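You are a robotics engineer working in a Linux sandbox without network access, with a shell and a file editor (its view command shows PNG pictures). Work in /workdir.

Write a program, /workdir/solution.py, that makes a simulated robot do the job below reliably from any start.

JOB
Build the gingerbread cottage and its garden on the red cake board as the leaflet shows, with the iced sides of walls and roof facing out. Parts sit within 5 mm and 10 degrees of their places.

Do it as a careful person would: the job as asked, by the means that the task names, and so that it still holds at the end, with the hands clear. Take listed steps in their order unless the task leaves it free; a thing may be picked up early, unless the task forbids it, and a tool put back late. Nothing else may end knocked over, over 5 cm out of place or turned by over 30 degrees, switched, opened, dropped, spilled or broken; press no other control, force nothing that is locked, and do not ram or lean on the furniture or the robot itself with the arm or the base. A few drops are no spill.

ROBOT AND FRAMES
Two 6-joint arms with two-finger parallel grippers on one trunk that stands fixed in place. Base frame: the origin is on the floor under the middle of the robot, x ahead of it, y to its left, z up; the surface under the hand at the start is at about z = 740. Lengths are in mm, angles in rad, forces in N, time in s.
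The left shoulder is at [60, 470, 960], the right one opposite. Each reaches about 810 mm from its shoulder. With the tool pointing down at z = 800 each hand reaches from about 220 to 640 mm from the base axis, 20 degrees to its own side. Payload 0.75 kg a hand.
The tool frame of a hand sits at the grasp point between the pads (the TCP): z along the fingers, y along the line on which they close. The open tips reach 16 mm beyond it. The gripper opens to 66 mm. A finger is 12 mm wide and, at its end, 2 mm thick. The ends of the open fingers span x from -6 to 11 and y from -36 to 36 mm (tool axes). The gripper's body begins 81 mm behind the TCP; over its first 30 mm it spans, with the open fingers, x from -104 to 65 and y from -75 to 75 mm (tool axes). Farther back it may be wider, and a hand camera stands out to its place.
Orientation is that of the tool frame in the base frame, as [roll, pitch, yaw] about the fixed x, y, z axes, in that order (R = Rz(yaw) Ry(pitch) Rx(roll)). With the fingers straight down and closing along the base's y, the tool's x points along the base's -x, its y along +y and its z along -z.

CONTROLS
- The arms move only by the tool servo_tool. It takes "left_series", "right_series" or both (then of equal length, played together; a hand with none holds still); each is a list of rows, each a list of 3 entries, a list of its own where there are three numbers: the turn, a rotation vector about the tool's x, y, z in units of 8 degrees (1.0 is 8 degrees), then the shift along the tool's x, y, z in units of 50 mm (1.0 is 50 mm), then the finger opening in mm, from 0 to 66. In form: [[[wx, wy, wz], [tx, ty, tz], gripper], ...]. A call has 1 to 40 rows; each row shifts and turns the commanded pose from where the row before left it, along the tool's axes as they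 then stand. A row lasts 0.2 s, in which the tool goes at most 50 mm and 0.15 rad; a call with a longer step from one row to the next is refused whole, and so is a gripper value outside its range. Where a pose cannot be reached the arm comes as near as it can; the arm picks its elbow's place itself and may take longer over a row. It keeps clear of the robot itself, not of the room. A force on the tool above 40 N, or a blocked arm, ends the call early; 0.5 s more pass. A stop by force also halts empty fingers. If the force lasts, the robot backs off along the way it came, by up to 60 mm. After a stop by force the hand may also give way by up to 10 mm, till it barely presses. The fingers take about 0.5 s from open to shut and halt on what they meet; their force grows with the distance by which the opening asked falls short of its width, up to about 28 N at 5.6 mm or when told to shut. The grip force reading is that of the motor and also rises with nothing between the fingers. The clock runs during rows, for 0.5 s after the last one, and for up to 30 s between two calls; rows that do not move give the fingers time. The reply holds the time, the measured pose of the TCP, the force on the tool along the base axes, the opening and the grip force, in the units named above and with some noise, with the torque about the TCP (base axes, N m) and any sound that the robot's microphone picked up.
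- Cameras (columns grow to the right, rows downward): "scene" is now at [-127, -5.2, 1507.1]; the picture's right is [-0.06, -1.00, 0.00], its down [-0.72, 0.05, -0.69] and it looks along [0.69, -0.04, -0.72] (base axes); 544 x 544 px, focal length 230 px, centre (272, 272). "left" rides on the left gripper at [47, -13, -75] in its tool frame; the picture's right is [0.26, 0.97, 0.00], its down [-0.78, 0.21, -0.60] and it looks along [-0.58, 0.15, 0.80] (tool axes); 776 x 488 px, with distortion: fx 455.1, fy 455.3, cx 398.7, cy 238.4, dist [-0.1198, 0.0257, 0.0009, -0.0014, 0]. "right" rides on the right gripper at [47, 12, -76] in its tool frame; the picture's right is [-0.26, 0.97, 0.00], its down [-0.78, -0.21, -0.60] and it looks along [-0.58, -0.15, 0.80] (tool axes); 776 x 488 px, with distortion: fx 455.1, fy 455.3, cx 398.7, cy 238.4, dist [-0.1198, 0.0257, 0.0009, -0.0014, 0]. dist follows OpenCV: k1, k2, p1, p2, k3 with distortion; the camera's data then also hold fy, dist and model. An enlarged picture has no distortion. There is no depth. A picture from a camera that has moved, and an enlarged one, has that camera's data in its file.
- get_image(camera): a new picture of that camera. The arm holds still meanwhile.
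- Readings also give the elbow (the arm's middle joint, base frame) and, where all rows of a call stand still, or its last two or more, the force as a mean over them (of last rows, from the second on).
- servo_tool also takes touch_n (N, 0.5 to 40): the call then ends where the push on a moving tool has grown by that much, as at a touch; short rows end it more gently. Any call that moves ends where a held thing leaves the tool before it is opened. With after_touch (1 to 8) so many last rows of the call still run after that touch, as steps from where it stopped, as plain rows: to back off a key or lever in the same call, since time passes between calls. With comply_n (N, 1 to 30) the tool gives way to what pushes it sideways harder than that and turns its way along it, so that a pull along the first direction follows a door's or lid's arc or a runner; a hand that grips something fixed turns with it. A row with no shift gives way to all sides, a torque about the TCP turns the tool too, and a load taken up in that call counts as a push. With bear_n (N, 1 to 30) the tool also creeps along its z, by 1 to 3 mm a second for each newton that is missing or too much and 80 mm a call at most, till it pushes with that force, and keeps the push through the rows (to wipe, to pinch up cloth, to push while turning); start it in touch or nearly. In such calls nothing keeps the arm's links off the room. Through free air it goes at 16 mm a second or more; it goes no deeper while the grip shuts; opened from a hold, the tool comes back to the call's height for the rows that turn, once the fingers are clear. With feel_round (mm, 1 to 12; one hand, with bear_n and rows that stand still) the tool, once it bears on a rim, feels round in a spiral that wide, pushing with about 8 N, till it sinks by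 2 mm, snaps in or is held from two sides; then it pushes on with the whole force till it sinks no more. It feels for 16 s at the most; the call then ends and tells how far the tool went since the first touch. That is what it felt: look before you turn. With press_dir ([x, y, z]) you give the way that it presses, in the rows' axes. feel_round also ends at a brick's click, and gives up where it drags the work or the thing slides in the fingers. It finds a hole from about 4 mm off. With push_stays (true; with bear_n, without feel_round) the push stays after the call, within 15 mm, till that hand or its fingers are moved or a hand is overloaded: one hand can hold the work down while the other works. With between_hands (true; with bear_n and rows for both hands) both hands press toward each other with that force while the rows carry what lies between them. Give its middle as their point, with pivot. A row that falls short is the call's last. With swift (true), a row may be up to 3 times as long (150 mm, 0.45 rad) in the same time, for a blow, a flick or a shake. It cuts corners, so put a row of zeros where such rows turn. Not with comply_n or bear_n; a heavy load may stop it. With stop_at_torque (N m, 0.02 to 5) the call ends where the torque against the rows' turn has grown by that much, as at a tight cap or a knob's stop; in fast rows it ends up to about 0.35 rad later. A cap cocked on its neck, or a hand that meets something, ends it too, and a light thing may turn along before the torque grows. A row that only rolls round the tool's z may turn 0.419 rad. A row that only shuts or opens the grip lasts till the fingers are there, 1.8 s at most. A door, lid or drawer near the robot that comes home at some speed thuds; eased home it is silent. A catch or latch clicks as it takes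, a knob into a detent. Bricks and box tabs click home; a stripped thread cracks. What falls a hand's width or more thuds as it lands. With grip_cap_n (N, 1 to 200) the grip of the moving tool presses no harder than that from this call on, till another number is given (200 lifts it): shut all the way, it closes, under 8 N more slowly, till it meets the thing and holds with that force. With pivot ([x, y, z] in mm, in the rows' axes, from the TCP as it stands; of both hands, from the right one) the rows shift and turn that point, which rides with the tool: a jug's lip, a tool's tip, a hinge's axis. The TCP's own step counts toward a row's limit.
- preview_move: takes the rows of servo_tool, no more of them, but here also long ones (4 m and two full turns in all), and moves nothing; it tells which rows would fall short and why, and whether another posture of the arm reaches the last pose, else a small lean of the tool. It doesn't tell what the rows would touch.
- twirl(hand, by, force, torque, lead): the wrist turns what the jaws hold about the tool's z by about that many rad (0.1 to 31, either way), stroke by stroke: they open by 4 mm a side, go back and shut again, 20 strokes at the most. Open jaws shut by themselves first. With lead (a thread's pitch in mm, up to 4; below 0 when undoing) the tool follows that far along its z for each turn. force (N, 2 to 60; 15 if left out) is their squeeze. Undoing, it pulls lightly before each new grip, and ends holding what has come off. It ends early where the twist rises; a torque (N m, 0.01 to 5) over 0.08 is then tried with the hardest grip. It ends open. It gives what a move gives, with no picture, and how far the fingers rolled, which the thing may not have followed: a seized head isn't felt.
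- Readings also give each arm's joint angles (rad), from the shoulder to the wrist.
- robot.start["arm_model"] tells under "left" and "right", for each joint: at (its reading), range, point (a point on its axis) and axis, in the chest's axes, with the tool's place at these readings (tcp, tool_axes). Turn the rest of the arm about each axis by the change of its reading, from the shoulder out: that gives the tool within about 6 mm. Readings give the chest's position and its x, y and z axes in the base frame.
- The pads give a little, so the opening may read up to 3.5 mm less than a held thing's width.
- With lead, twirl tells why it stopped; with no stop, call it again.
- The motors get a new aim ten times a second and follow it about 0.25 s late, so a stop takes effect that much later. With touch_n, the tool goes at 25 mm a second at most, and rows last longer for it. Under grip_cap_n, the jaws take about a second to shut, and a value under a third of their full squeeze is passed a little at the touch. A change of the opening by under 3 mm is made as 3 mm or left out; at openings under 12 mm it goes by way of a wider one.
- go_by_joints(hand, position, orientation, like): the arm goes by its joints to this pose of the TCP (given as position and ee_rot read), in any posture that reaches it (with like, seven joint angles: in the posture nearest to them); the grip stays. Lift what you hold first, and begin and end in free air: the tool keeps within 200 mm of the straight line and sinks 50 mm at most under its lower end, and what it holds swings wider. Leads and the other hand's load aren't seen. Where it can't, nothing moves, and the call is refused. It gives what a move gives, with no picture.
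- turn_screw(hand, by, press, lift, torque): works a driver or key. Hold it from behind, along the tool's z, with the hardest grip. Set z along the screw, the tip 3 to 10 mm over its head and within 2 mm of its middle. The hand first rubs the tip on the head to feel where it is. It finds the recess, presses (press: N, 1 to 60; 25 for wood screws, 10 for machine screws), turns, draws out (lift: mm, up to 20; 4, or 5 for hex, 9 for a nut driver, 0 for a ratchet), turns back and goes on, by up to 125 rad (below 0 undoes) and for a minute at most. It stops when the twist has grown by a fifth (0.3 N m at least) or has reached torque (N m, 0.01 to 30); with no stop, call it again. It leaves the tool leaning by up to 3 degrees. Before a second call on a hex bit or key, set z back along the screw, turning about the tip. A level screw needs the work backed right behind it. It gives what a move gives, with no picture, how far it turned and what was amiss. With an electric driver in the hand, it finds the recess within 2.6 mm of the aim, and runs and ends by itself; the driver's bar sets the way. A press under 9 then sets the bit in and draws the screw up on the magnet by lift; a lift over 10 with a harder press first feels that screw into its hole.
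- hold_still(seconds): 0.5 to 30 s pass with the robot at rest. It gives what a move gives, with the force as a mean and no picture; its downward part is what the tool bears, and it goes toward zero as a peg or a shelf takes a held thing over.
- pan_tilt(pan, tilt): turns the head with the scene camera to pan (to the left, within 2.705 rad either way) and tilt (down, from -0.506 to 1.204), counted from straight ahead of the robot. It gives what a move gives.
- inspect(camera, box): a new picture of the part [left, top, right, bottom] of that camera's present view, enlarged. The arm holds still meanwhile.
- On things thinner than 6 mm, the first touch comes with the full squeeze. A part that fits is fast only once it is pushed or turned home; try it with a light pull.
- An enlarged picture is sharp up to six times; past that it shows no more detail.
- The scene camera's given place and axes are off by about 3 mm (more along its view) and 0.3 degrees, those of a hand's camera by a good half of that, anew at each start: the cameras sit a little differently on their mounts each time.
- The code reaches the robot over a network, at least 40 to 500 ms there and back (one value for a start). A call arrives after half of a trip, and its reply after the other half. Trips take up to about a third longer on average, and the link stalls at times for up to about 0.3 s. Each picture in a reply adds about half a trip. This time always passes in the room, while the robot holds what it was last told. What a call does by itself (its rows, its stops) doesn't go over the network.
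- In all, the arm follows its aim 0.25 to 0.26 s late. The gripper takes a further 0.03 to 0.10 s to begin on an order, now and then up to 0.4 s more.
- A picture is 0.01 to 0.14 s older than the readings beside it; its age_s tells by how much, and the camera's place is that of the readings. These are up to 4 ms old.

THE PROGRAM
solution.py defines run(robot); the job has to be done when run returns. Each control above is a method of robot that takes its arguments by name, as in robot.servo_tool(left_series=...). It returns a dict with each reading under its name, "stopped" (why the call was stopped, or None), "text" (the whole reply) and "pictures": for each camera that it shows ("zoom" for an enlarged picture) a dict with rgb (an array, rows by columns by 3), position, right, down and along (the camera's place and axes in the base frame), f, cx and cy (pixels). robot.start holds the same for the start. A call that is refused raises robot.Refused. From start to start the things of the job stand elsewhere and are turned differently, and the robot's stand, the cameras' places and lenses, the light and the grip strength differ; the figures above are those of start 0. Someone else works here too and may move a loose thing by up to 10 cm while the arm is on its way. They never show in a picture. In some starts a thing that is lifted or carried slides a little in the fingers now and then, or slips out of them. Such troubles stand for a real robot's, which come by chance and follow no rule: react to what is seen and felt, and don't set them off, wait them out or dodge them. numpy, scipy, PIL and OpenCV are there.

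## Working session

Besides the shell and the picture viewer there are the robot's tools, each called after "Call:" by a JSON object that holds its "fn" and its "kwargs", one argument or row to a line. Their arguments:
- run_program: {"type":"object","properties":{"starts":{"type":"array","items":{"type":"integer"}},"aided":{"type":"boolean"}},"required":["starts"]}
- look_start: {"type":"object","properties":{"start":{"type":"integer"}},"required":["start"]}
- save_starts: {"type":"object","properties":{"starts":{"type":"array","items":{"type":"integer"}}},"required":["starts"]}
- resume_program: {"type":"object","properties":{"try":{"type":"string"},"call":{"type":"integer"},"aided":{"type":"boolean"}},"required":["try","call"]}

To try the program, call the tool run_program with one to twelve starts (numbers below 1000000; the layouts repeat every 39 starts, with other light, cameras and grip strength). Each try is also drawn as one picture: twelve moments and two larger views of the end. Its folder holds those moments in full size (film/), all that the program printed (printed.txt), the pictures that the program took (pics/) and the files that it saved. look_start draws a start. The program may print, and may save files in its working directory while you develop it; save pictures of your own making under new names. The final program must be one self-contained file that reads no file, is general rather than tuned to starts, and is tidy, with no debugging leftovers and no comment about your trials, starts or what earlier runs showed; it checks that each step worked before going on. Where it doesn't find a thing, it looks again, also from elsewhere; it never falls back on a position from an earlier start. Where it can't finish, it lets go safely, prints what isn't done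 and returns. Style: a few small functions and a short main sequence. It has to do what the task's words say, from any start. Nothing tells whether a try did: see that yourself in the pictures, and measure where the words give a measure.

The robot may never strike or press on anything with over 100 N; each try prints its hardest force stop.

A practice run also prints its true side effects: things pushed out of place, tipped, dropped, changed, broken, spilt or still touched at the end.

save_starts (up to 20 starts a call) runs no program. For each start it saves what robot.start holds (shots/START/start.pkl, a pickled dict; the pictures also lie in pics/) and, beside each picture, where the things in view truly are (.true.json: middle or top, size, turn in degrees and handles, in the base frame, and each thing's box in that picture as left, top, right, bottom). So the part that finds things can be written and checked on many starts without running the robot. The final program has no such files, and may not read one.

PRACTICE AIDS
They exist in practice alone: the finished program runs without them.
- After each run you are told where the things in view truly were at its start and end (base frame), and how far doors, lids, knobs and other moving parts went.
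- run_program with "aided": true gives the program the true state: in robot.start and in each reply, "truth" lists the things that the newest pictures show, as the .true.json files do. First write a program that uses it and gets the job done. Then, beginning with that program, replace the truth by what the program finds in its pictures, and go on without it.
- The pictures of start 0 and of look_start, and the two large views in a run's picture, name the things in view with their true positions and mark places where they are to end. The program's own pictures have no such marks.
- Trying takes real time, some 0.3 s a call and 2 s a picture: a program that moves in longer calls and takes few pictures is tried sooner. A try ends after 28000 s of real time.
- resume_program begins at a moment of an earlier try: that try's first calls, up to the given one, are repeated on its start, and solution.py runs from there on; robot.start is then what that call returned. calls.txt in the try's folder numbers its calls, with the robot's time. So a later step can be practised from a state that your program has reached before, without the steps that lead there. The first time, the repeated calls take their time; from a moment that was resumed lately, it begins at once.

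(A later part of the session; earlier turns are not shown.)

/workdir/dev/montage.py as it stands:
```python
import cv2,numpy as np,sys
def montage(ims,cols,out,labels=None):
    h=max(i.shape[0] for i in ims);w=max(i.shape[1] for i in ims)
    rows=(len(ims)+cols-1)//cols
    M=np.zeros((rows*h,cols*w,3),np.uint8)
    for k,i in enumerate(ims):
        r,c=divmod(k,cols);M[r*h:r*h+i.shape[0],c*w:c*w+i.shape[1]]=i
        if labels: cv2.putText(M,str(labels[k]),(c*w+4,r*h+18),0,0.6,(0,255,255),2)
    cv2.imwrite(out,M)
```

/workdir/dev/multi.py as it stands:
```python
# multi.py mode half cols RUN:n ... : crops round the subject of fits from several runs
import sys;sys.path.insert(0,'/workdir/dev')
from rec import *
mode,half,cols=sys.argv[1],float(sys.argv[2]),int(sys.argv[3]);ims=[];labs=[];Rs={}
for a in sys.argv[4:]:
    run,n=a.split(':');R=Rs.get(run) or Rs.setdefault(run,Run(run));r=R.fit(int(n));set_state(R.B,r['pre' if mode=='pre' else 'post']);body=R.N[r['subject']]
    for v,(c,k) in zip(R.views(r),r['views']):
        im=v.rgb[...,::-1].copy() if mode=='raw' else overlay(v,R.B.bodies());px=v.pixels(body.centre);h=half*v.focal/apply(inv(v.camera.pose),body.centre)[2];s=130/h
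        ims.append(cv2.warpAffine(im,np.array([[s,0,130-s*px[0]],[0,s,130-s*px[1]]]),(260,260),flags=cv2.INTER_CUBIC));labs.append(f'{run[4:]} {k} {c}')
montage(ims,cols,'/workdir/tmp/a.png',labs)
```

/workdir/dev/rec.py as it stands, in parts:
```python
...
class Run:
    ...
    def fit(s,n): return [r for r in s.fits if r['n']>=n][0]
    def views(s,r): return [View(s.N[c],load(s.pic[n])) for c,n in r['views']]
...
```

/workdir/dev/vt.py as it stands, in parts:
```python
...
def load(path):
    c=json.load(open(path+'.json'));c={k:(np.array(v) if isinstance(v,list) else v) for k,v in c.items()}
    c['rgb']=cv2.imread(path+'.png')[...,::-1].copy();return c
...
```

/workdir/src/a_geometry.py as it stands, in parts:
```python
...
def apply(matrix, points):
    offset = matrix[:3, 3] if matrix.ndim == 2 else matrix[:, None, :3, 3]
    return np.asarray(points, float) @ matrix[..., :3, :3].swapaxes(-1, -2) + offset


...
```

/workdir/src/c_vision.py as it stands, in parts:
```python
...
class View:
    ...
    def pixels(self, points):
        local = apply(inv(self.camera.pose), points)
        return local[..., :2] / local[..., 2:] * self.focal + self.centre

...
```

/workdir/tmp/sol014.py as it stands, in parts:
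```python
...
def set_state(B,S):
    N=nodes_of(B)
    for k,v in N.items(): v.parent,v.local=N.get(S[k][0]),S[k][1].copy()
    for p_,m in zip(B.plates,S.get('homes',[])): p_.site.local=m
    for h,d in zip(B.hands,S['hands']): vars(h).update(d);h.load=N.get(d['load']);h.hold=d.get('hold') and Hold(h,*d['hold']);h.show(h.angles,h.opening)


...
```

```bash
cd /workdir && python dev/multi.py raw 24 6 020_start26:1208 020_start26:1223 020_start26:1236 020_start26:1261 020_start26:1268 020_start25:1283 020_start16:1475 020_start16:1396 020_start16:1531 020_start7:1380 && cp tmp/a.png tmp/b.png && python dev/multi.py post 24 6 020_start26:1208 020_start26:1223 020_start26:1236 020_start26:1261 020_start26:1268 020_start25:1283 020_start16:1475 020_start16:1396 020_start16:1531 020_start7:1380 && python -c "
import cv2,numpy as np
cv2.imwrite('tmp/a.png',np.vstack([cv2.imread('tmp/b.png'),cv2.imread('tmp/a.png')]))"
```

```text
(no output)
```

View /workdir/tmp/a.png

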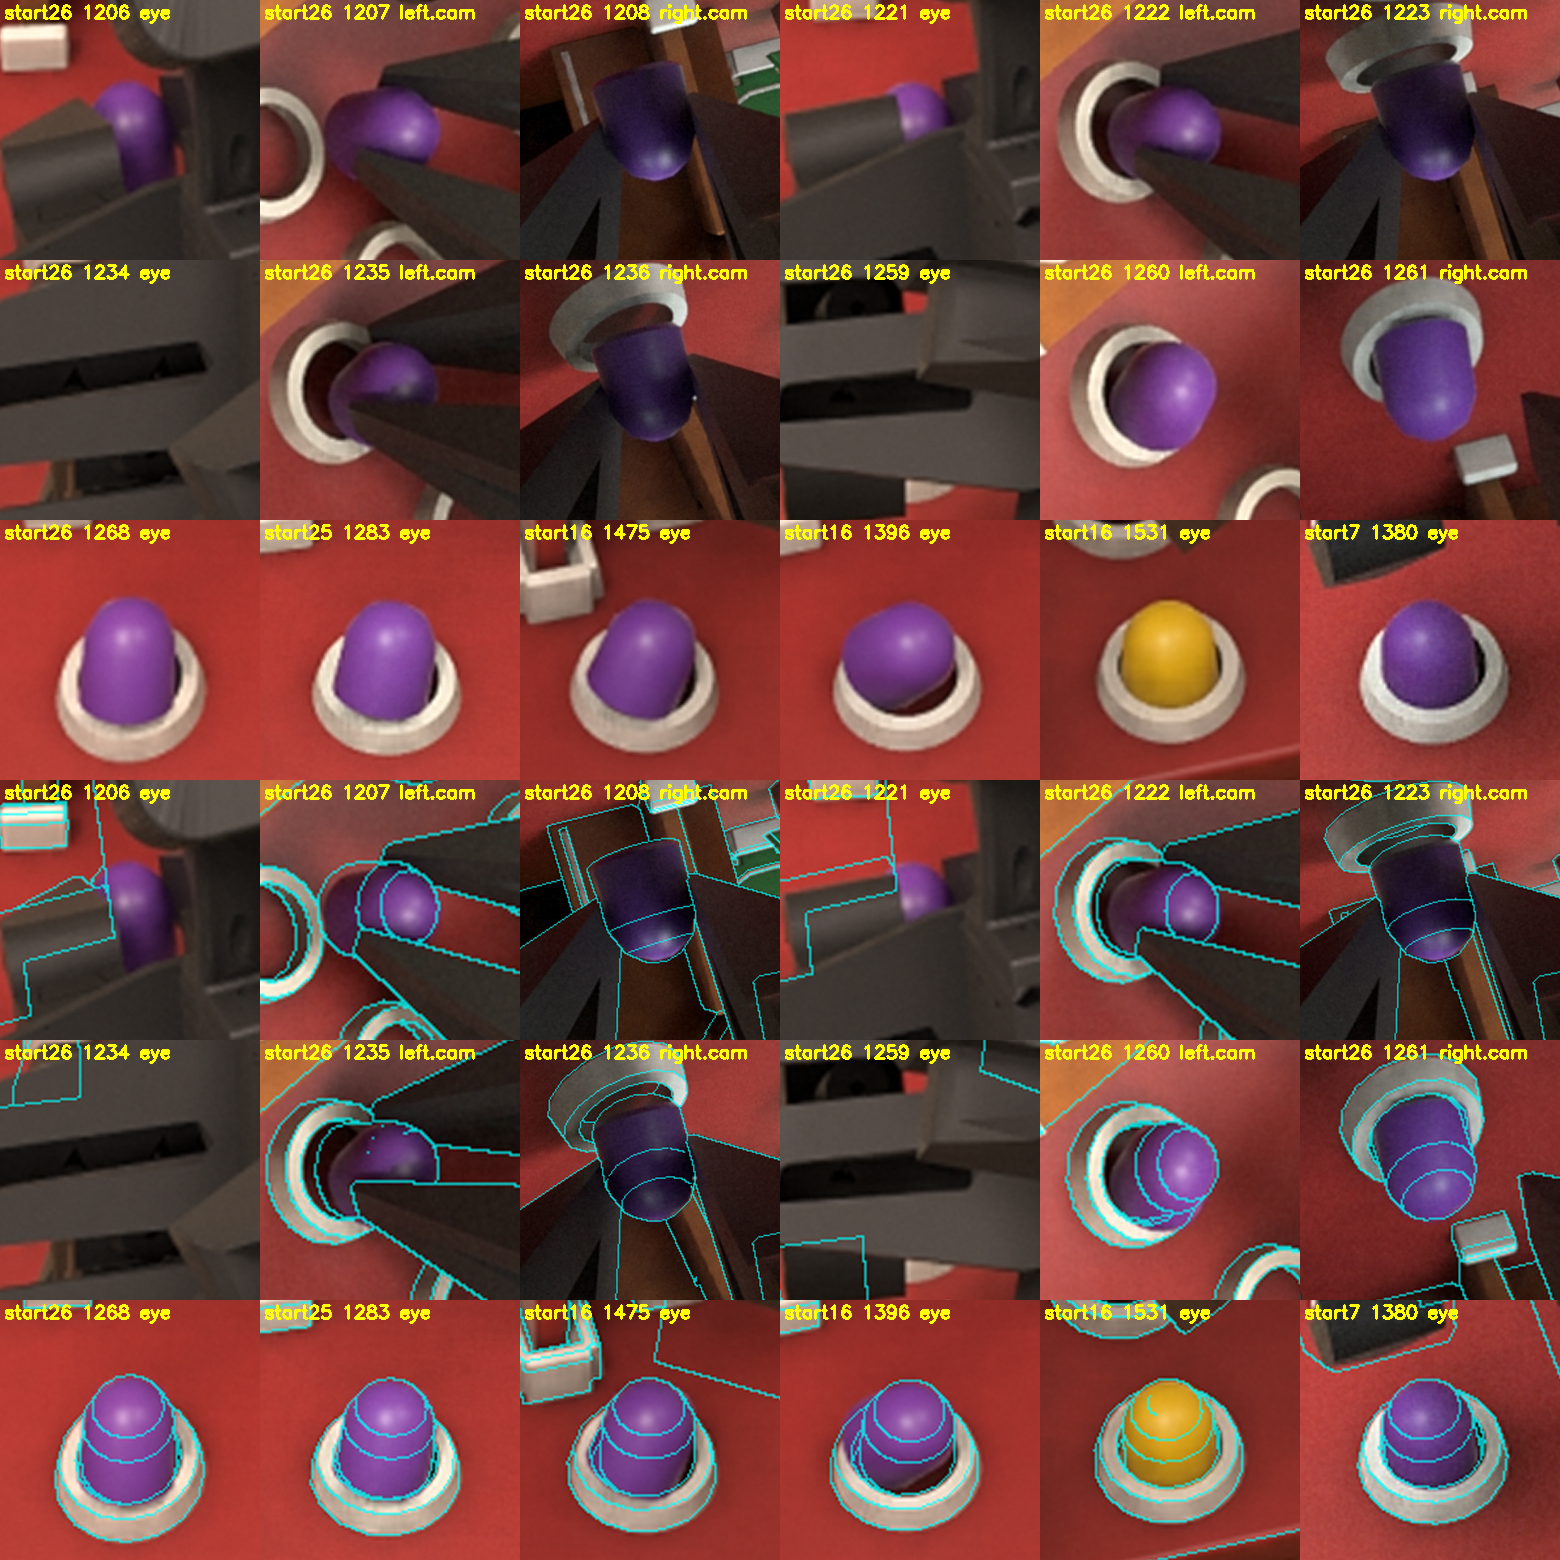

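```bash
cd /workdir && cat dev/lib.py | head -50; cat dev/state.py; python -c "
import json;P=json.load(open('dev/params.json'));print({k:round(P[k],2) for k in P if k[0] in 'ubrc' and len(k)<6 or k in('shade','wob','kk')})"; du -sh runs; df -h /workdir | tail -1
```

```text
import os
for k in('OMP_NUM_THREADS','OPENBLAS_NUM_THREADS'): os.environ[k]='1'
# loads src/*.py into one namespace with tunable parameters
import glob,json,os,sys,pickle,time
import numpy as np,cv2
sys.path.insert(0,'/workdir/dev')
from montage import montage
from vt import load,tagged
PF='/workdir/dev/params.json'
PARAMS=json.load(open(PF)) if os.path.exists(PF) else {}
DEFAULTS={}
def p(name,v): DEFAULTS.setdefault(name,v);return PARAMS.get(name,v)
def source(which='abcdefgh'): return ''.join(open(f).read() for f in sorted(glob.glob('/workdir/src/*.py')) if os.path.basename(f)[0] in which)
def use(ns,which='abc'): ns['p']=p;exec(compile(source(which),'src','exec'),ns)
def campose(c): 
    M=np.eye(4);U,_,V=np.linalg.svd(np.array([c['right'],c['down'],c['along']]).T);M[:3,:3]=U@V;M[:3,3]=c['position'];return M
def overlay(view,bodies,zoom=1,crop=None):
    import copy
    v=copy.copy(view);v.focal=view.focal*zoom;v.centre=view.centre*zoom;v.size=view.size*zoom
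    keys,colours,owners=v.render(bodies,1);c=colours[keys&0xFFFF]
    im=cv2.resize(view.rgb,None,fx=zoom,fy=zoom,interpolation=cv2.INTER_CUBIC)[...,::-1].copy()
    o=owners[keys&0xFFFF]
    e=np.zeros(keys.shape,bool);e[:-1]|=(np.abs(c[1:]-c[:-1]).max(2)>14)|(o[1:]!=o[:-1]);e[:,:-1]|=(np.abs(c[:,1:]-c[:,:-1]).max(2)>14)|(o[:,1:]!=o[:,:-1])
    im[e]=(im[e]*.3+np.array([255,255,0])*.7).astype(np.uint8)
    return im
# shared by the run hooks and the offline tools
def nodes_of(B):
    N={'eye':B.eye,'table':B.table,'trunk':B.fixtures[0],'leaflet':B.fixtures[1]}
    N.update({p.name:p for p in B.plates});N.update({f'p{i}':p for i,p in enumerate(B.parts)})
    for h in B.hands: N.update({h.side:h,h.side+'.pinch':h.pinch,h.side+'.cam':h.camera})
    return N
def get_state(B):
    N=nodes_of(B);K={id(v):k for k,v in N.items()}
    S={k:(K.get(id(v.parent)),v.local.copy()) for k,v in N.items()}
    S['homes']=[p.site.local for p in B.plates]
    S['hands']=[dict(joints=h.joints,bias=h.bias,opening=h.opening,doubt=h.doubt,aim=h.aim,lead=h.lead,jaws=h.jaws,hold=h.hold and tuple(h.hold[1:]),load=K.get(id(h.load))) for h in B.hands]
    return S
def set_state(B,S):
    N=nodes_of(B)
    for k,v in N.items(): v.parent,v.local=N.get(S[k][0]),S[k][1].copy()
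    for p_,m in zip(B.plates,S.get('homes',[])): p_.site.local=m
    for h,d in zip(B.hands,S['hands']): vars(h).update(d);h.load=N.get(d['load']);h.hold=d.get('hold') and Hold(h,*d['hold']);h.show(h.angles,h.opening)
{'bar_w': 5.4, 'bar_b': 2.05, 'rx0': -61.58, 'rx1': -103.62, 'ry': 30.07, 'bar_d': 2.51, 'bl': 248.9, 'bw': 279.42, 'c0': 9.61, 'c1': 7.89, 'c2': 3.45, 'c_h': 16.28, 'r0': 13.93, 'r1': 12.88, 'r2': 9.77, 'r3': 10.0, 'r_h': 5.35, 'rox': 0.63, 'rl': 318.8, 'rw': 227.3, 'rwz': 78.72, 'rwr': 11.03, 'chx': 15.1, 'chy': 12.32, 'chz': 11.06, 'chtop': 33.92, 'ballz': 52.5, 'ballr': 10.4, 'bar_r': 1.5, 'roy': 3.57, 'ra': 15.06, 'rb': 27.88, 'rc': -51.66, 'rd': 27.54, 're': -45.2, 'rf': 24.69, 'rg': -40.66, 'rh': 19.86, 'ri': -33.97, 'rj': 26.07, 'rk': 6.78}
10G	runs
/dev/vda        252G   13G   70G  15% /
```

```bash
cd /workdir && cat > tmp/g1.py <<'EOF'
import sys;sys.path.insert(0,'/workdir/dev')
from rec import *
ims=[];labs=[]
for run,n,k in (('020_start26',1151,1),('020_start26',1180,1),('020_start29',115,1),('020_start25',1224,1),('020_start7',1340,1),('020_start16',1490,1),('020_start0',1470,1),('020_start10',1620,1)):
    R=Run(run);r=R.fit(n);set_state(R.B,r['post']);body=R.N[r['subject']];v=R.views(r)[min(k,len(r['views'])-1)]
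    px=v.pixels(body.centre);h=15*v.focal/apply(inv(v.camera.pose),body.centre)[2];s=200/h
    im=cv2.warpAffine(v.rgb[...,::-1].copy(),np.array([[s,0,200-s*(px[0]-.5)],[0,s,200-s*(px[1]-.5)]]),(400,400),flags=cv2.INTER_CUBIC)
    hull=cv2.convexHull(np.float32((v.pixels(apply(body.pose,body.shape.edges[:,0]))-px)*s+200))
    for q in hull[:,0]: cv2.circle(im,tuple(np.int32(q)),2,(255,255,0),-1)
    ims.append(im);labs.append(f'{run[4:]} {r["n"]} {body.name}')
montage(ims,4,'/workdir/tmp/a.png',labs)
EOF
python tmp/g1.py
```

```text
(no output)
```

View /workdir/tmp/a.png

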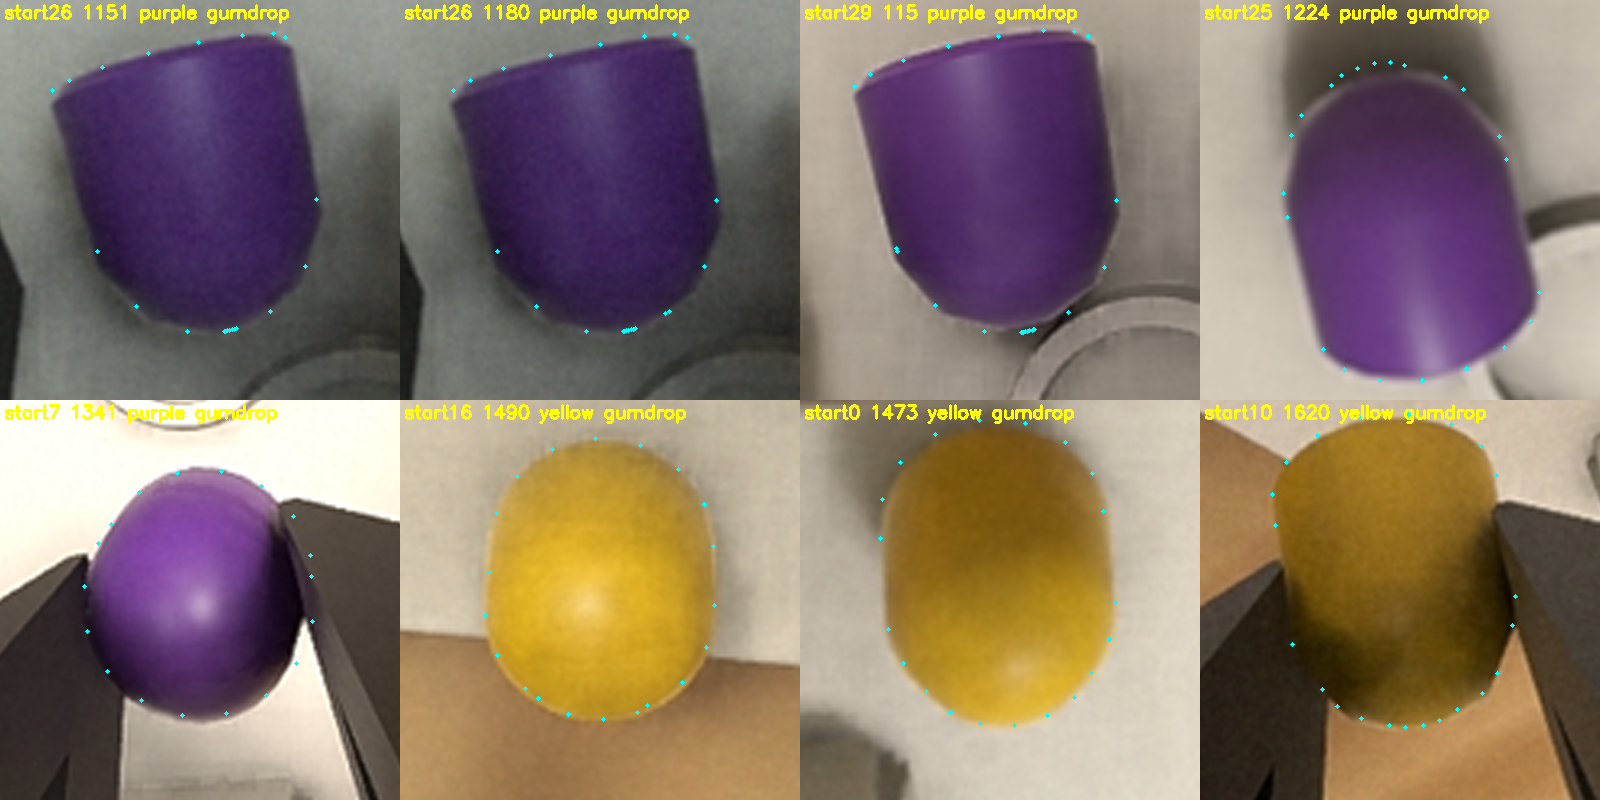

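```bash
cd /workdir && wc -l src/*.py && cat src/a_geometry.py src/b_shapes.py
```

```text
  127 src/a_geometry.py
  293 src/b_shapes.py
  396 src/c_vision.py
  175 src/d_hand.py
  277 src/e_plan.py
  318 src/f_bench.py
  299 src/g_skills.py
 1885 total
"""Builds the gingerbread cottage and its garden on the cake board.

The program keeps a model of every thing on the table and fits it to the camera pictures.
Each part is picked, passed between the hands where needed, steered over its place by sight,
eased in and checked. Lengths are in mm, poses are 4 x 4 matrices.
"""
import itertools
from collections import namedtuple
from contextlib import contextmanager, suppress
from functools import cache, cached_property, partial

import cv2
import numpy as np
from numpy.linalg import inv, norm
from scipy.spatial import cKDTree
from scipy.spatial.transform import Rotation

TABLE = 740.0
PLATE = 12.0
SLOPE = 40.0
X, Y, Z = np.eye(3)
RANDOM = np.random.default_rng(1)


class Setback(Exception):
    """A step didn't work, so it has to be looked at and tried again."""


class Shortfall(Setback):
    """An arm didn't get all the way."""


# ---------------------------------------------------------------- poses

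def pose(rotation=np.eye(3), position=(0, 0, 0)):
    matrix = np.zeros((np.shape(rotation)[:-2] or np.shape(position)[:-1]) + (4, 4))
    matrix[..., :3, :3], matrix[..., :3, 3], matrix[..., 3, 3] = rotation, position, 1
    return matrix


def shift(x=0.0, y=0.0, z=0.0):
    return pose(position=(x, y, z))


def turn(axis, degrees):
    return pose(Rotation.from_rotvec(np.multiply.outer(np.radians(degrees), axis)).as_matrix())


def apply(matrix, points):
    offset = matrix[:3, 3] if matrix.ndim == 2 else matrix[:, None, :3, 3]
    return np.asarray(points, float) @ matrix[..., :3, :3].swapaxes(-1, -2) + offset


def unit(vectors):
    return vectors / (norm(vectors, axis=-1, keepdims=True) + 1e-12)


def rotation_vector(matrix):
    return Rotation.from_matrix(matrix[..., :3, :3]).as_rotvec()


def gap(a, b):
    """Distance in mm and angle in degrees between two poses."""
    cosine = ((a * b)[..., :3, :3].sum((-1, -2)) - 1) / 2
    return norm((a - b)[..., :3, 3], axis=-1), np.degrees(np.arccos(cosine.clip(-1, 1)))


def frame(z, x, position=(0, 0, 0)):
    """The pose with this z axis whose x axis is nearest to x."""
    z = unit(np.asarray(z, float))
    x = unit(x - z * (z * x).sum(-1, keepdims=True))
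    return pose(np.stack([x, np.cross(z, x), z], -1), position)


def straight(a, b, count):
    """Poses along the straight way from a to b."""
    step, shares = inv(a) @ b, np.linspace(0, 1, count)[:, None]
    return a @ pose(Rotation.from_rotvec(shares * rotation_vector(step)).as_matrix(), shares * step[:3, 3])


def thinned(points, spacing):
    """One of the points from each cell of a grid."""
    return points[np.unique(np.round(points / spacing), axis=0, return_index=True)[1]]


# ---------------------------------------------------------------- arm kinematics

SHOULDER = {'left': np.array([60, 470, 960.0]), 'right': np.array([60, -470, 960.0])}
MIRROR = {'left': np.array([-1, 1, 1, -1, 1, -1]), 'right': np.ones(6)}
UPPER_ARM, FOREARM, HAND = np.array([59.55, 0, 300]), 300.0, 199.8


def spin(axis, angle):
    """Rotation matrices about axis number 0, 1 or 2."""
    i, j = (axis + 1) % 3, (axis + 2) % 3
    matrix = np.zeros(np.shape(angle) + (3, 3))
    matrix[..., axis, axis] = 1
    matrix[..., i, i] = matrix[..., j, j] = np.cos(angle)
    matrix[..., j, i], matrix[..., i, j] = np.sin(angle), -np.sin(angle)
    return matrix


def links(side, joints):
    """Poses of the upper arm, the forearm and the tool."""
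    q = (joints * MIRROR[side]).T
    upper = pose(spin(2, q[0]) @ spin(1, q[1]), SHOULDER[side])
    fore = upper @ pose(spin(1, q[2]) @ spin(2, q[3]), UPPER_ARM)
    return upper, fore, fore @ pose(spin(1, q[4]) @ spin(2, q[5]), FOREARM * Z) @ shift(z=HAND)


def tool_pose(side, joints):
    return links(side, joints)[2]


def joints_for(side, tool):
    """Joint angles for a tool pose or an array of them; NaN where the arm is too short."""
    wrist = tool[..., :3, 3] - HAND * tool[..., :3, 2] - SHOULDER[side]
    upper, crook = norm(UPPER_ARM), np.arctan2(UPPER_ARM[0], UPPER_ARM[2])
    cosine = ((wrist ** 2).sum(-1) - upper ** 2 - FOREARM ** 2) / (2 * upper * FOREARM)
    bend = np.arccos(np.where(abs(cosine) <= 1, cosine, np.nan))
    waist = np.arctan2(wrist[..., 1], wrist[..., 0])
    lean = (np.arctan2(norm(wrist[..., :2], axis=-1), wrist[..., 2]) - crook
            - np.arctan2(FOREARM * np.sin(bend), upper + FOREARM * np.cos(bend)))
    rest = (spin(2, waist) @ spin(1, lean + bend + crook)).swapaxes(-1, -2) @ tool[..., :3, :3]
    hand = [np.arctan2(rest[..., 1, 2], rest[..., 0, 2]), np.arccos(rest[..., 2, 2].clip(-1, 1)),
            np.arctan2(rest[..., 2, 1], -rest[..., 2, 0])]
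    return np.stack([waist, lean, bend + crook] + hand, -1) * MIRROR[side]


# ---------------------------------------------------------------- shapes

WHITE, SHADED, RED, CHERRY = (230, 222, 208), (150, 135, 120), (165, 58, 51), (170, 50, 42)
GINGER, GREEN, WOOD, DARK = (178, 104, 56), (72, 138, 66), (188, 142, 90), (48, 45, 45)
PINK, PURPLE, YELLOW, HOLLOW = (230, 102, 133), (117, 68, 141), (216, 170, 42), (110, 65, 56)
UPRIGHT = turn(X, 90)


class Shape:
    """A solid given as faces: (loops of corners, colour), the outer loop counter-clockwise."""

    def __init__(self, faces, grain=3):
        self.faces, self.grain = faces, grain
        loops = [(k, loop) for k, (face, _) in enumerate(faces) for loop in face]
        self.face = np.concatenate([[k] * len(loop) for k, loop in loops])
        self.edges = np.concatenate([np.stack([loop, np.roll(loop, -1, 0)], 1) for _, loop in loops])
        spans = np.array([np.cross(face[0], np.roll(face[0], -1, 0)).sum(0) for face, _ in faces])
        self.normals, self.areas = unit(spans), norm(spans, axis=1) / 2
        self.anchors = np.array([face[0].mean(0) for face, _ in faces])
        self.colours = np.array([colour for _, colour in faces], np.float32)
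        low, high = self.edges.min((0, 1)), self.edges.max((0, 1))
        self.middle, self.radius, self.colour = (low + high) / 2, norm(high - low) / 2, faces[0][1]

    def grid(self, face, spacing, inset):
        """Points on a face that lie this far within its edges."""
        loops = self.faces[face][0]
        plane = frame(self.normals[face], loops[0][1] - loops[0][0], loops[0][0])
        spots, within = insets([apply(inv(plane), loop)[:, :2] for loop in loops], spacing)
        return apply(plane, level(spots[within > inset], 0))

    @cached_property
    def cloud(self):
        """Points all over the surface, its edges included."""
        return thinned(np.vstack([self.grid(k, self.grain, -0.7) for k in range(len(self.faces))]), 0.7 * self.grain)

    @cached_property
    def skin(self):
        """Points spread evenly over the surface, and the face that each lies on."""
        grids = [self.grid(k, (self.areas.sum() / 8000) ** 0.5, 0.1) for k in range(len(self.faces))]
        face = np.repeat(range(len(grids)), [len(grid) for grid in grids])
        areas = np.cumsum(self.areas[face] / np.bincount(face)[face])
        picks = np.searchsorted(areas, np.linspace(0.001, 0.999, 600) * areas[-1])
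        return np.vstack(grids)[picks], face[picks]

    @cached_property
    def heart(self):
        """The middle of what has the main colour."""
        points, face = self.skin
        return points[(self.colours[face] == self.colour).all(1)].mean(0)


def insets(loops, spacing):
    """A grid over a flat face with holes, and how far within its edges each spot lies."""
    ranges = [np.linspace(a, b, int((b - a) / spacing) + 2) for a, b in zip(loops[0].min(0), loops[0].max(0))]
    spots = list(itertools.product(*ranges))
    outer, *holes = [[cv2.pointPolygonTest(loop, spot, True) for spot in spots] for loop in map(np.float32, loops)]
    return np.array(spots), np.min([outer, *-np.array(holes)], 0)


def moved(matrix, faces):
    return [([apply(matrix, loop) for loop in loops], colour) for loops, colour in faces]


def level(outline, z):
    return np.column_stack([outline, np.full(len(outline), z)]).astype(float)


def rectangle(x0, x1, y0, y1):
    return np.array([(x0, y0), (x1, y0), (x1, y1), (x0, y1)], float)


def arc(x, y, radius, start=0, end=360, steps=16):
    angles = np.radians(np.linspace(start, end, steps + 1))
    return np.column_stack([x + radius * np.cos(angles), y + radius * np.sin(angles)])


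def mirrored(half):
    """A whole outline from its right half, listed upward."""
    return np.array(list(half) + [(-x, y) for x, y in half[::-1] if x], float)


def sleeve(rings, colour):
    return [([np.array([a[i - 1], a[i], b[i], b[i - 1]])], colour)
            for a, b in zip(rings, rings[1:]) for i in range(len(a))]


def loft(rings, colour):
    return sleeve(rings, colour) + [([rings[0][::-1]], colour), ([rings[-1]], colour)]


def prism(outline, z0, z1, colour):
    return loft([level(outline, z0), level(outline, z1)], colour)


def box(x0, x1, y0, y1, z0, z1, colour):
    return prism(rectangle(x0, x1, y0, y1), z0, z1, colour)


def circles(profile):
    return [level(arc(0, 0, radius)[:-1], z) for radius, z in profile]


def collar(foot, top, mouth, bore, height, throat):
    """A round socket."""
    return (sleeve(circles([(foot, 0), (top, height), (mouth, height)]), WHITE)
            + sleeve(circles([(mouth, height), (bore, throat), (bore, 0)]), SHADED))


def bars(length, span, height):
    """Two bevelled bars along x with a gap of span between them."""
    near, thick, bevel = span / 2, p('bar_w', 5), p('bar_b', 2)
    section = [(near, 0), (near + thick, 0), (near + thick, height - p('bar_r', 0.8)), (near + thick - p('bar_r', 0.8), height),
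               (near + bevel, height), (near, height - p('bar_d', 3))]
    bar = moved(frame(X, Y), prism(section, -length / 2, length / 2, WHITE))
    bar[0] = (bar[0][0], SHADED)
    return bar + moved(turn(Z, 180), bar)


def socket(width, height, depth=6.0):
    """A frame of bars round a foot that is width along x and depth along y."""
    play, lap = p('play', 1.4), p('lap', 5)
    return (bars(width + play + lap, depth + play, height)
            + moved(turn(Z, 90), bars(depth + play + lap, width + play, height))
            + [([level(rectangle(-width, width, -depth - play, depth + play) / 2, 0.3)], HOLLOW)] * (depth < 10))


def slab(length, width, radius, colour):
    x, y = length / 2 - radius, width / 2 - radius
    corners = [(x, y), (-x, y), (-x, -y), (x, -y)]
    outline = np.vstack([arc(*c, radius, 90 * k, 90 * k + 90, 3) for k, c in enumerate(corners)])
    return prism(outline, -PLATE, 0, colour)


def cookie(outline, icing, colour=GINGER, holes=(), both_sides=False):
    """A flat part, x across, z up and iced on its -y side."""
    rings = [outline] + [hole[::-1] for hole in holes]
    faces = [([level(r, 3) for r in rings], colour), ([level(r, -3)[::-1] for r in rings], colour)]
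    for ring in rings:
        faces += sleeve([level(ring, -3), level(ring, 3)], colour)
    for line in icing:
        line = np.array(line, float)
        beside = unit(np.gradient(line, axis=0)) @ [[0, -1], [1, 0]] * p('ice_w', 0.95)
        band = [([level(np.vstack([line + beside, (line - beside)[::-1]]), 3 + p('ice_h', 0.7))], WHITE)]
        faces += band + (moved(turn(Y, 180), band) if both_sides else [])
    return Shape(moved(UPRIGHT, faces))


def window(x, z, half):
    steps = (-half, 0, half)
    return ([[(x - half, z + d), (x + half, z + d)] for d in steps]
            + [[(x + d, z - half), (x + d, z + half)] for d in steps])


def slot(mouth, end):
    """The outline of a cross-lap slot at x = 45, from its inner to its outer lip."""
    half, lip = p('slot_w', 3.7), mouth + np.sign(end - mouth) * 2
    return [(43 - half, mouth), (45 - half, lip), (45 - half, end), (45 + half, end),
            (45 + half, lip), (47 + half, mouth)]


PEAK = p('eave', 56) + 65 * np.tan(np.radians(SLOPE))


def wall_shape():
    outline = mirrored([(65, 0), (65, 66)] + slot(66, p('wslot', 32))[::-1])
    x, z, half = p('wwx', 19), p('wwz', 33), p('wwh', 11)
    return cookie(outline, window(x, z, half) + window(-x, z, half))


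def gable_shape(with_door):
    a, b, top = p('tab0', 52.4), p('tab1', 36.4), p('tabh', 9.5)
    tab = np.array([(a, 0), (a, top - 2), (a - 2, top), (b + 2, top), (b, top - 2), (b, 0)])
    tab = apply(shift(0, PEAK) @ turn(Z, -SLOPE), level(tab, 0))[:, :2]
    doorway = [(0, p('dw3', 43)), (p('dw1', 9.2), p('dw2', 39.2)), (13, p('dw0', 30)), (13, 0)] if with_door else []
    outline = mirrored(doorway + slot(0, p('gslot', 34)) + [(65, 0), (65, p('eave', 56)), *tab, (0, PEAK)])
    z, r = p('rwz', 77), p('rwr', 10.7)
    icing = [arc(0, z, r), [(-r, z), (r, z)], [(0, z - r), (0, z + r)]]
    r = p('archr', 17)
    arch = [[(r, 2), *arc(0, p('archz', 30), r, 0, 180, 8), (-r, 2)]]
    return cookie(outline, icing + (arch if with_door else window(0, p('gwz', 33), p('gwh', 14))))


def roof_shape():
    x, z = p('notchx', 5.5), p('notchz', 87.2)
    outline = mirrored([(65, 0), (65, 92), (x, 92), (x, z)])
    h = p('holew', 4.5)
    holes = [rectangle(x - h, x + h, p('hole0', 38.5), p('hole1', 56.8)) for x in (-45, 45)]
    icing = [arc(16 * k - 8 * (count - 1), p('scz', 12.5) + p('scd', 16) * row, p('scr', 7.8), 180, 360, 5)
             for row, count in enumerate((8, 7, 4, 3, 8)) for k in range(count)]
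    return cookie(outline, icing, holes=holes)


def door_shape():
    outline = mirrored([(10.5, 0), (12, 1.5), (12, p('do0', 30)), (p('do1', 8.5), p('do2', 38.5)), (0, 42)])
    return cookie(outline, [arc(0, p('doz', 27.5), p('dor', 6))], CHERRY, both_sides=True)


def tree_shape():
    w = p('trw', 9.5)
    outline = mirrored([(w - 3, 0), (w, 3), (w, p('tr0', 16)), (23, p('tr0', 16)), (p('tr1', 11), p('tr2', 36)), (p('tr3', 17.3), p('tr2', 36)),
                        (p('tr4', 6.5), p('tr5', 54)), (p('tr6', 11.5), p('tr5', 54)), (0, 72)])
    icing = [[(-x, z + sag), (-x / 2, z), (x / 2, z), (x, z + sag)]
             for x, z, sag in ((15, p('ga0', 20.7), 3), (11, p('ga1', 39.7), 3), (p('ga3', 6), p('ga2', 57), 2))]
    return cookie(outline, icing, GREEN, both_sides=True)


def fence_shape():
    z = p('fe0', 28)
    outline = mirrored([(25, 0), (27, 2), (27, z), (18, 37), (9, z), (0, 37)])
    icing = [[(-24, p('fe1', 20.5)), (24, p('fe1', 20.5))]] + [[(x, p('fe2', 13)), (x, p('fe3', 30.5))] for x in (-18, 0, 18)]
    return cookie(outline, icing, both_sides=True)


def chimney_shape():
    x, y, z, top = p('chx', 15), p('chy', 12), p('chz', 11.5), p('chtop', 32.5)
    section = mirrored([(x - z / np.tan(np.radians(SLOPE)), z), (x, 0), (x, top)])
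    return Shape(moved(UPRIGHT, prism(section, -y, y, GINGER)) + box(-16, 16, -13, 13, top, 38, WHITE)
                 + box(-p('tox', 3), p('tox', 3), -p('toy', 4), p('toy', 4), p('toz', 0.5), z, GINGER))


def lollipop_shape():
    heights = np.array([-10.2, -9, -p('b2', 7.4), -p('b1', 5), -1.8, 1.8, p('b1', 5), p('b2', 7.4), 9, 10.2]) / 10.4
    rings = circles(np.column_stack([np.sqrt(1 - heights ** 2), heights]) * p('ballr', 10.4) + (0, p('ballz', 52.5)))
    ball = [(loops, WHITE if k // 16 in (2, 6) else PINK) for k, (loops, _) in enumerate(loft(rings, PINK))]
    return Shape(ball + loft(circles([(0.8, 0), (2, 1), (2.5, 2.5), (2.5, 43)]), WHITE))


def gumdrop_shape(colour):
    return Shape(loft(circles([(p('ua', 8.9), 0), (p('ub', 8.5), p('uc', 12)), (p('ud', 6.6), p('ue', 16.6)), (p('uf', 3.3), p('ug', 19.3)), (0.5, p('uh', 20))]), colour))


ACROSS = turn(Z, -90)
HOUSE = shift(p('house', 45))
DOOR_PLACE = shift(p('doorx', -22), p('doory', -18.5))
TREE_PLACES = [shift(x, y) @ ACROSS for x, y in ((p('tx0', 88), p('ty', 110)), (p('tx1', 18), p('ty', 110)), (p('tx0', 88), -p('ty', 110)))]
LOLLIPOP_PLACES = [shift(p('lx', -46), y) for y in (p('ly', 95), -p('ly', 95))]
FENCE_PLACES = [shift(p('fx', -102), y) @ ACROSS for y in (p('fy', 98), -p('fy', 98))]
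RING_PLACES = [shift(x, y) for x in (p('rx0', -62), p('rx1', -105)) for y in (p('ry', 30), -p('ry', 30))]
RACK_SLOTS = [shift(54 * k - 135, -20) @ ACROSS for k in range(6)]
RACK_DEPTHS = np.repeat([p('h0', 12), p('h1', 22), p('h2', 14)], 2)
RACK_DOOR, RACK_CHIMNEY = shift(-110, 90), shift(-35, 90) @ ACROSS
TRAY_TREES = [shift(p('ttx', 70), y) @ ACROSS for y in (75, 0, -75)]
TRAY_FENCES = [shift(p('ttx', 70) - 130, y) @ ACROSS for y in (50, -50)]
TRAY_CONES = [shift(p('tcx', 0), y) for y in (p('tcy', 50), p('tcy2', -30))]
TRAY_RINGS = [shift(p('trx', -125), y * p('try', 25) + p('try0', 0)) for y in (-3, -1, 1, 3)]


def spread(places, faces):
    return [face for place in places for face in moved(place, faces)]


def board_shape():
    rails = bars(p('rail_l', 74), 6 + p('play', 1.4), p('rail_h', 7)) + moved(turn(Z, 90), bars(p('stop_l', 13), p('stop_s', 131.4), p('stop_h', 7)))
    return Shape(slab(p('bl', 250), p('bw', 280), 1.5, RED) + spread([HOUSE @ shift(y=45), HOUSE @ shift(y=-45)], rails)
                 + moved(DOOR_PLACE, socket(24, p('door_h', 12))) + spread(TREE_PLACES, socket(2 * p('trw', 9.5), p('tree_h', 12)))
                 + spread(FENCE_PLACES, socket(54, p('fence_h', 12)))
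                 + spread(LOLLIPOP_PLACES, collar(p('c0', 9.7), p('c1', 7.8), p('c2', 3.3), p('c2', 3.3), p('c_h', 16), 15))
                 + spread(RING_PLACES, collar(p('r0', 13.5), p('r1', 13), p('r2', 10.3), p('r3', 10), p('r_h', 6), 2)))


def rack_shape():
    holders = [face for place, depth in zip(RACK_SLOTS, RACK_DEPTHS) for face in moved(place, socket(130, depth))]
    return Shape(moved(shift(p('rox', 0), p('roy', 0)), slab(p('rl', 318), p('rw', 228), 10, WHITE)) + holders + moved(RACK_DOOR, socket(24, p('h3', 12)))
                 + moved(RACK_CHIMNEY, socket(30, p('h4', 5), 24)))


def tray_shape():
    return Shape(moved(shift(0, p('toy0', 0)), slab(p('tl', 290), p('tw', 225), 10, WHITE)) + spread(TRAY_TREES, socket(2 * p('trw', 9.5), p('h5', 12)))
                 + spread(TRAY_FENCES, socket(54, p('h6', 12)))
                 + spread(TRAY_CONES, collar(p('tc0', 8), p('tc1', 6.5), 3.3, 3.3, p('tc_h', 16), 15))
                 + spread(TRAY_RINGS, collar(p('tr_0', 12.5), p('tr_0', 12.5), p('tr_1', 10), p('tr_1', 10), p('tr_h', 3), 2)))


def leaflet_shape():
    return Shape(moved(shift(190, 0, -PLATE) @ turn(Y, 20), box(0, 4, -215, 215, 0, 297, WHITE)), grain=8)


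def finger_shapes(sign):
    """The wedge and the root of the finger on the tool's +y or -y side, with its pad at y = 0."""
    wedge = loft([level(rectangle(-20.5, 17.7, 5.3, 22.9), -32.2), level(rectangle(-1.9, 7.9, -0.1, 1.7), 16)], DARK)
    outline = mirrored([(18, -70), (28, -53), (27.5, -46.3), (24.7, -42), (17, -32.2)])
    root = moved(UPRIGHT, prism(outline, -26, -6.8, DARK))
    return [Shape([([face[::sign] * (1, sign, 1)], DARK) for (face,), _ in faces]) for faces in (wedge, root)]


def palm_shape(side):
    """The gripper's rail, motor, cameras and wrist."""
    lens = -13 if side == 'left' else 13
    return Shape(box(-20, 20, -75, 75, -95, -70, DARK) + box(-34, 32, -35, 35, -94, -80, DARK)
                 + box(-38, 15, -17, 17, -165, -93, DARK) + box(-114, -38, -22, 22, -134, -92, DARK)
                 + box(30, 64, lens - 9, lens + 9, -91, -77, DARK) + box(-22, 22, -28, 28, -220, -135, DARK), grain=6)
```

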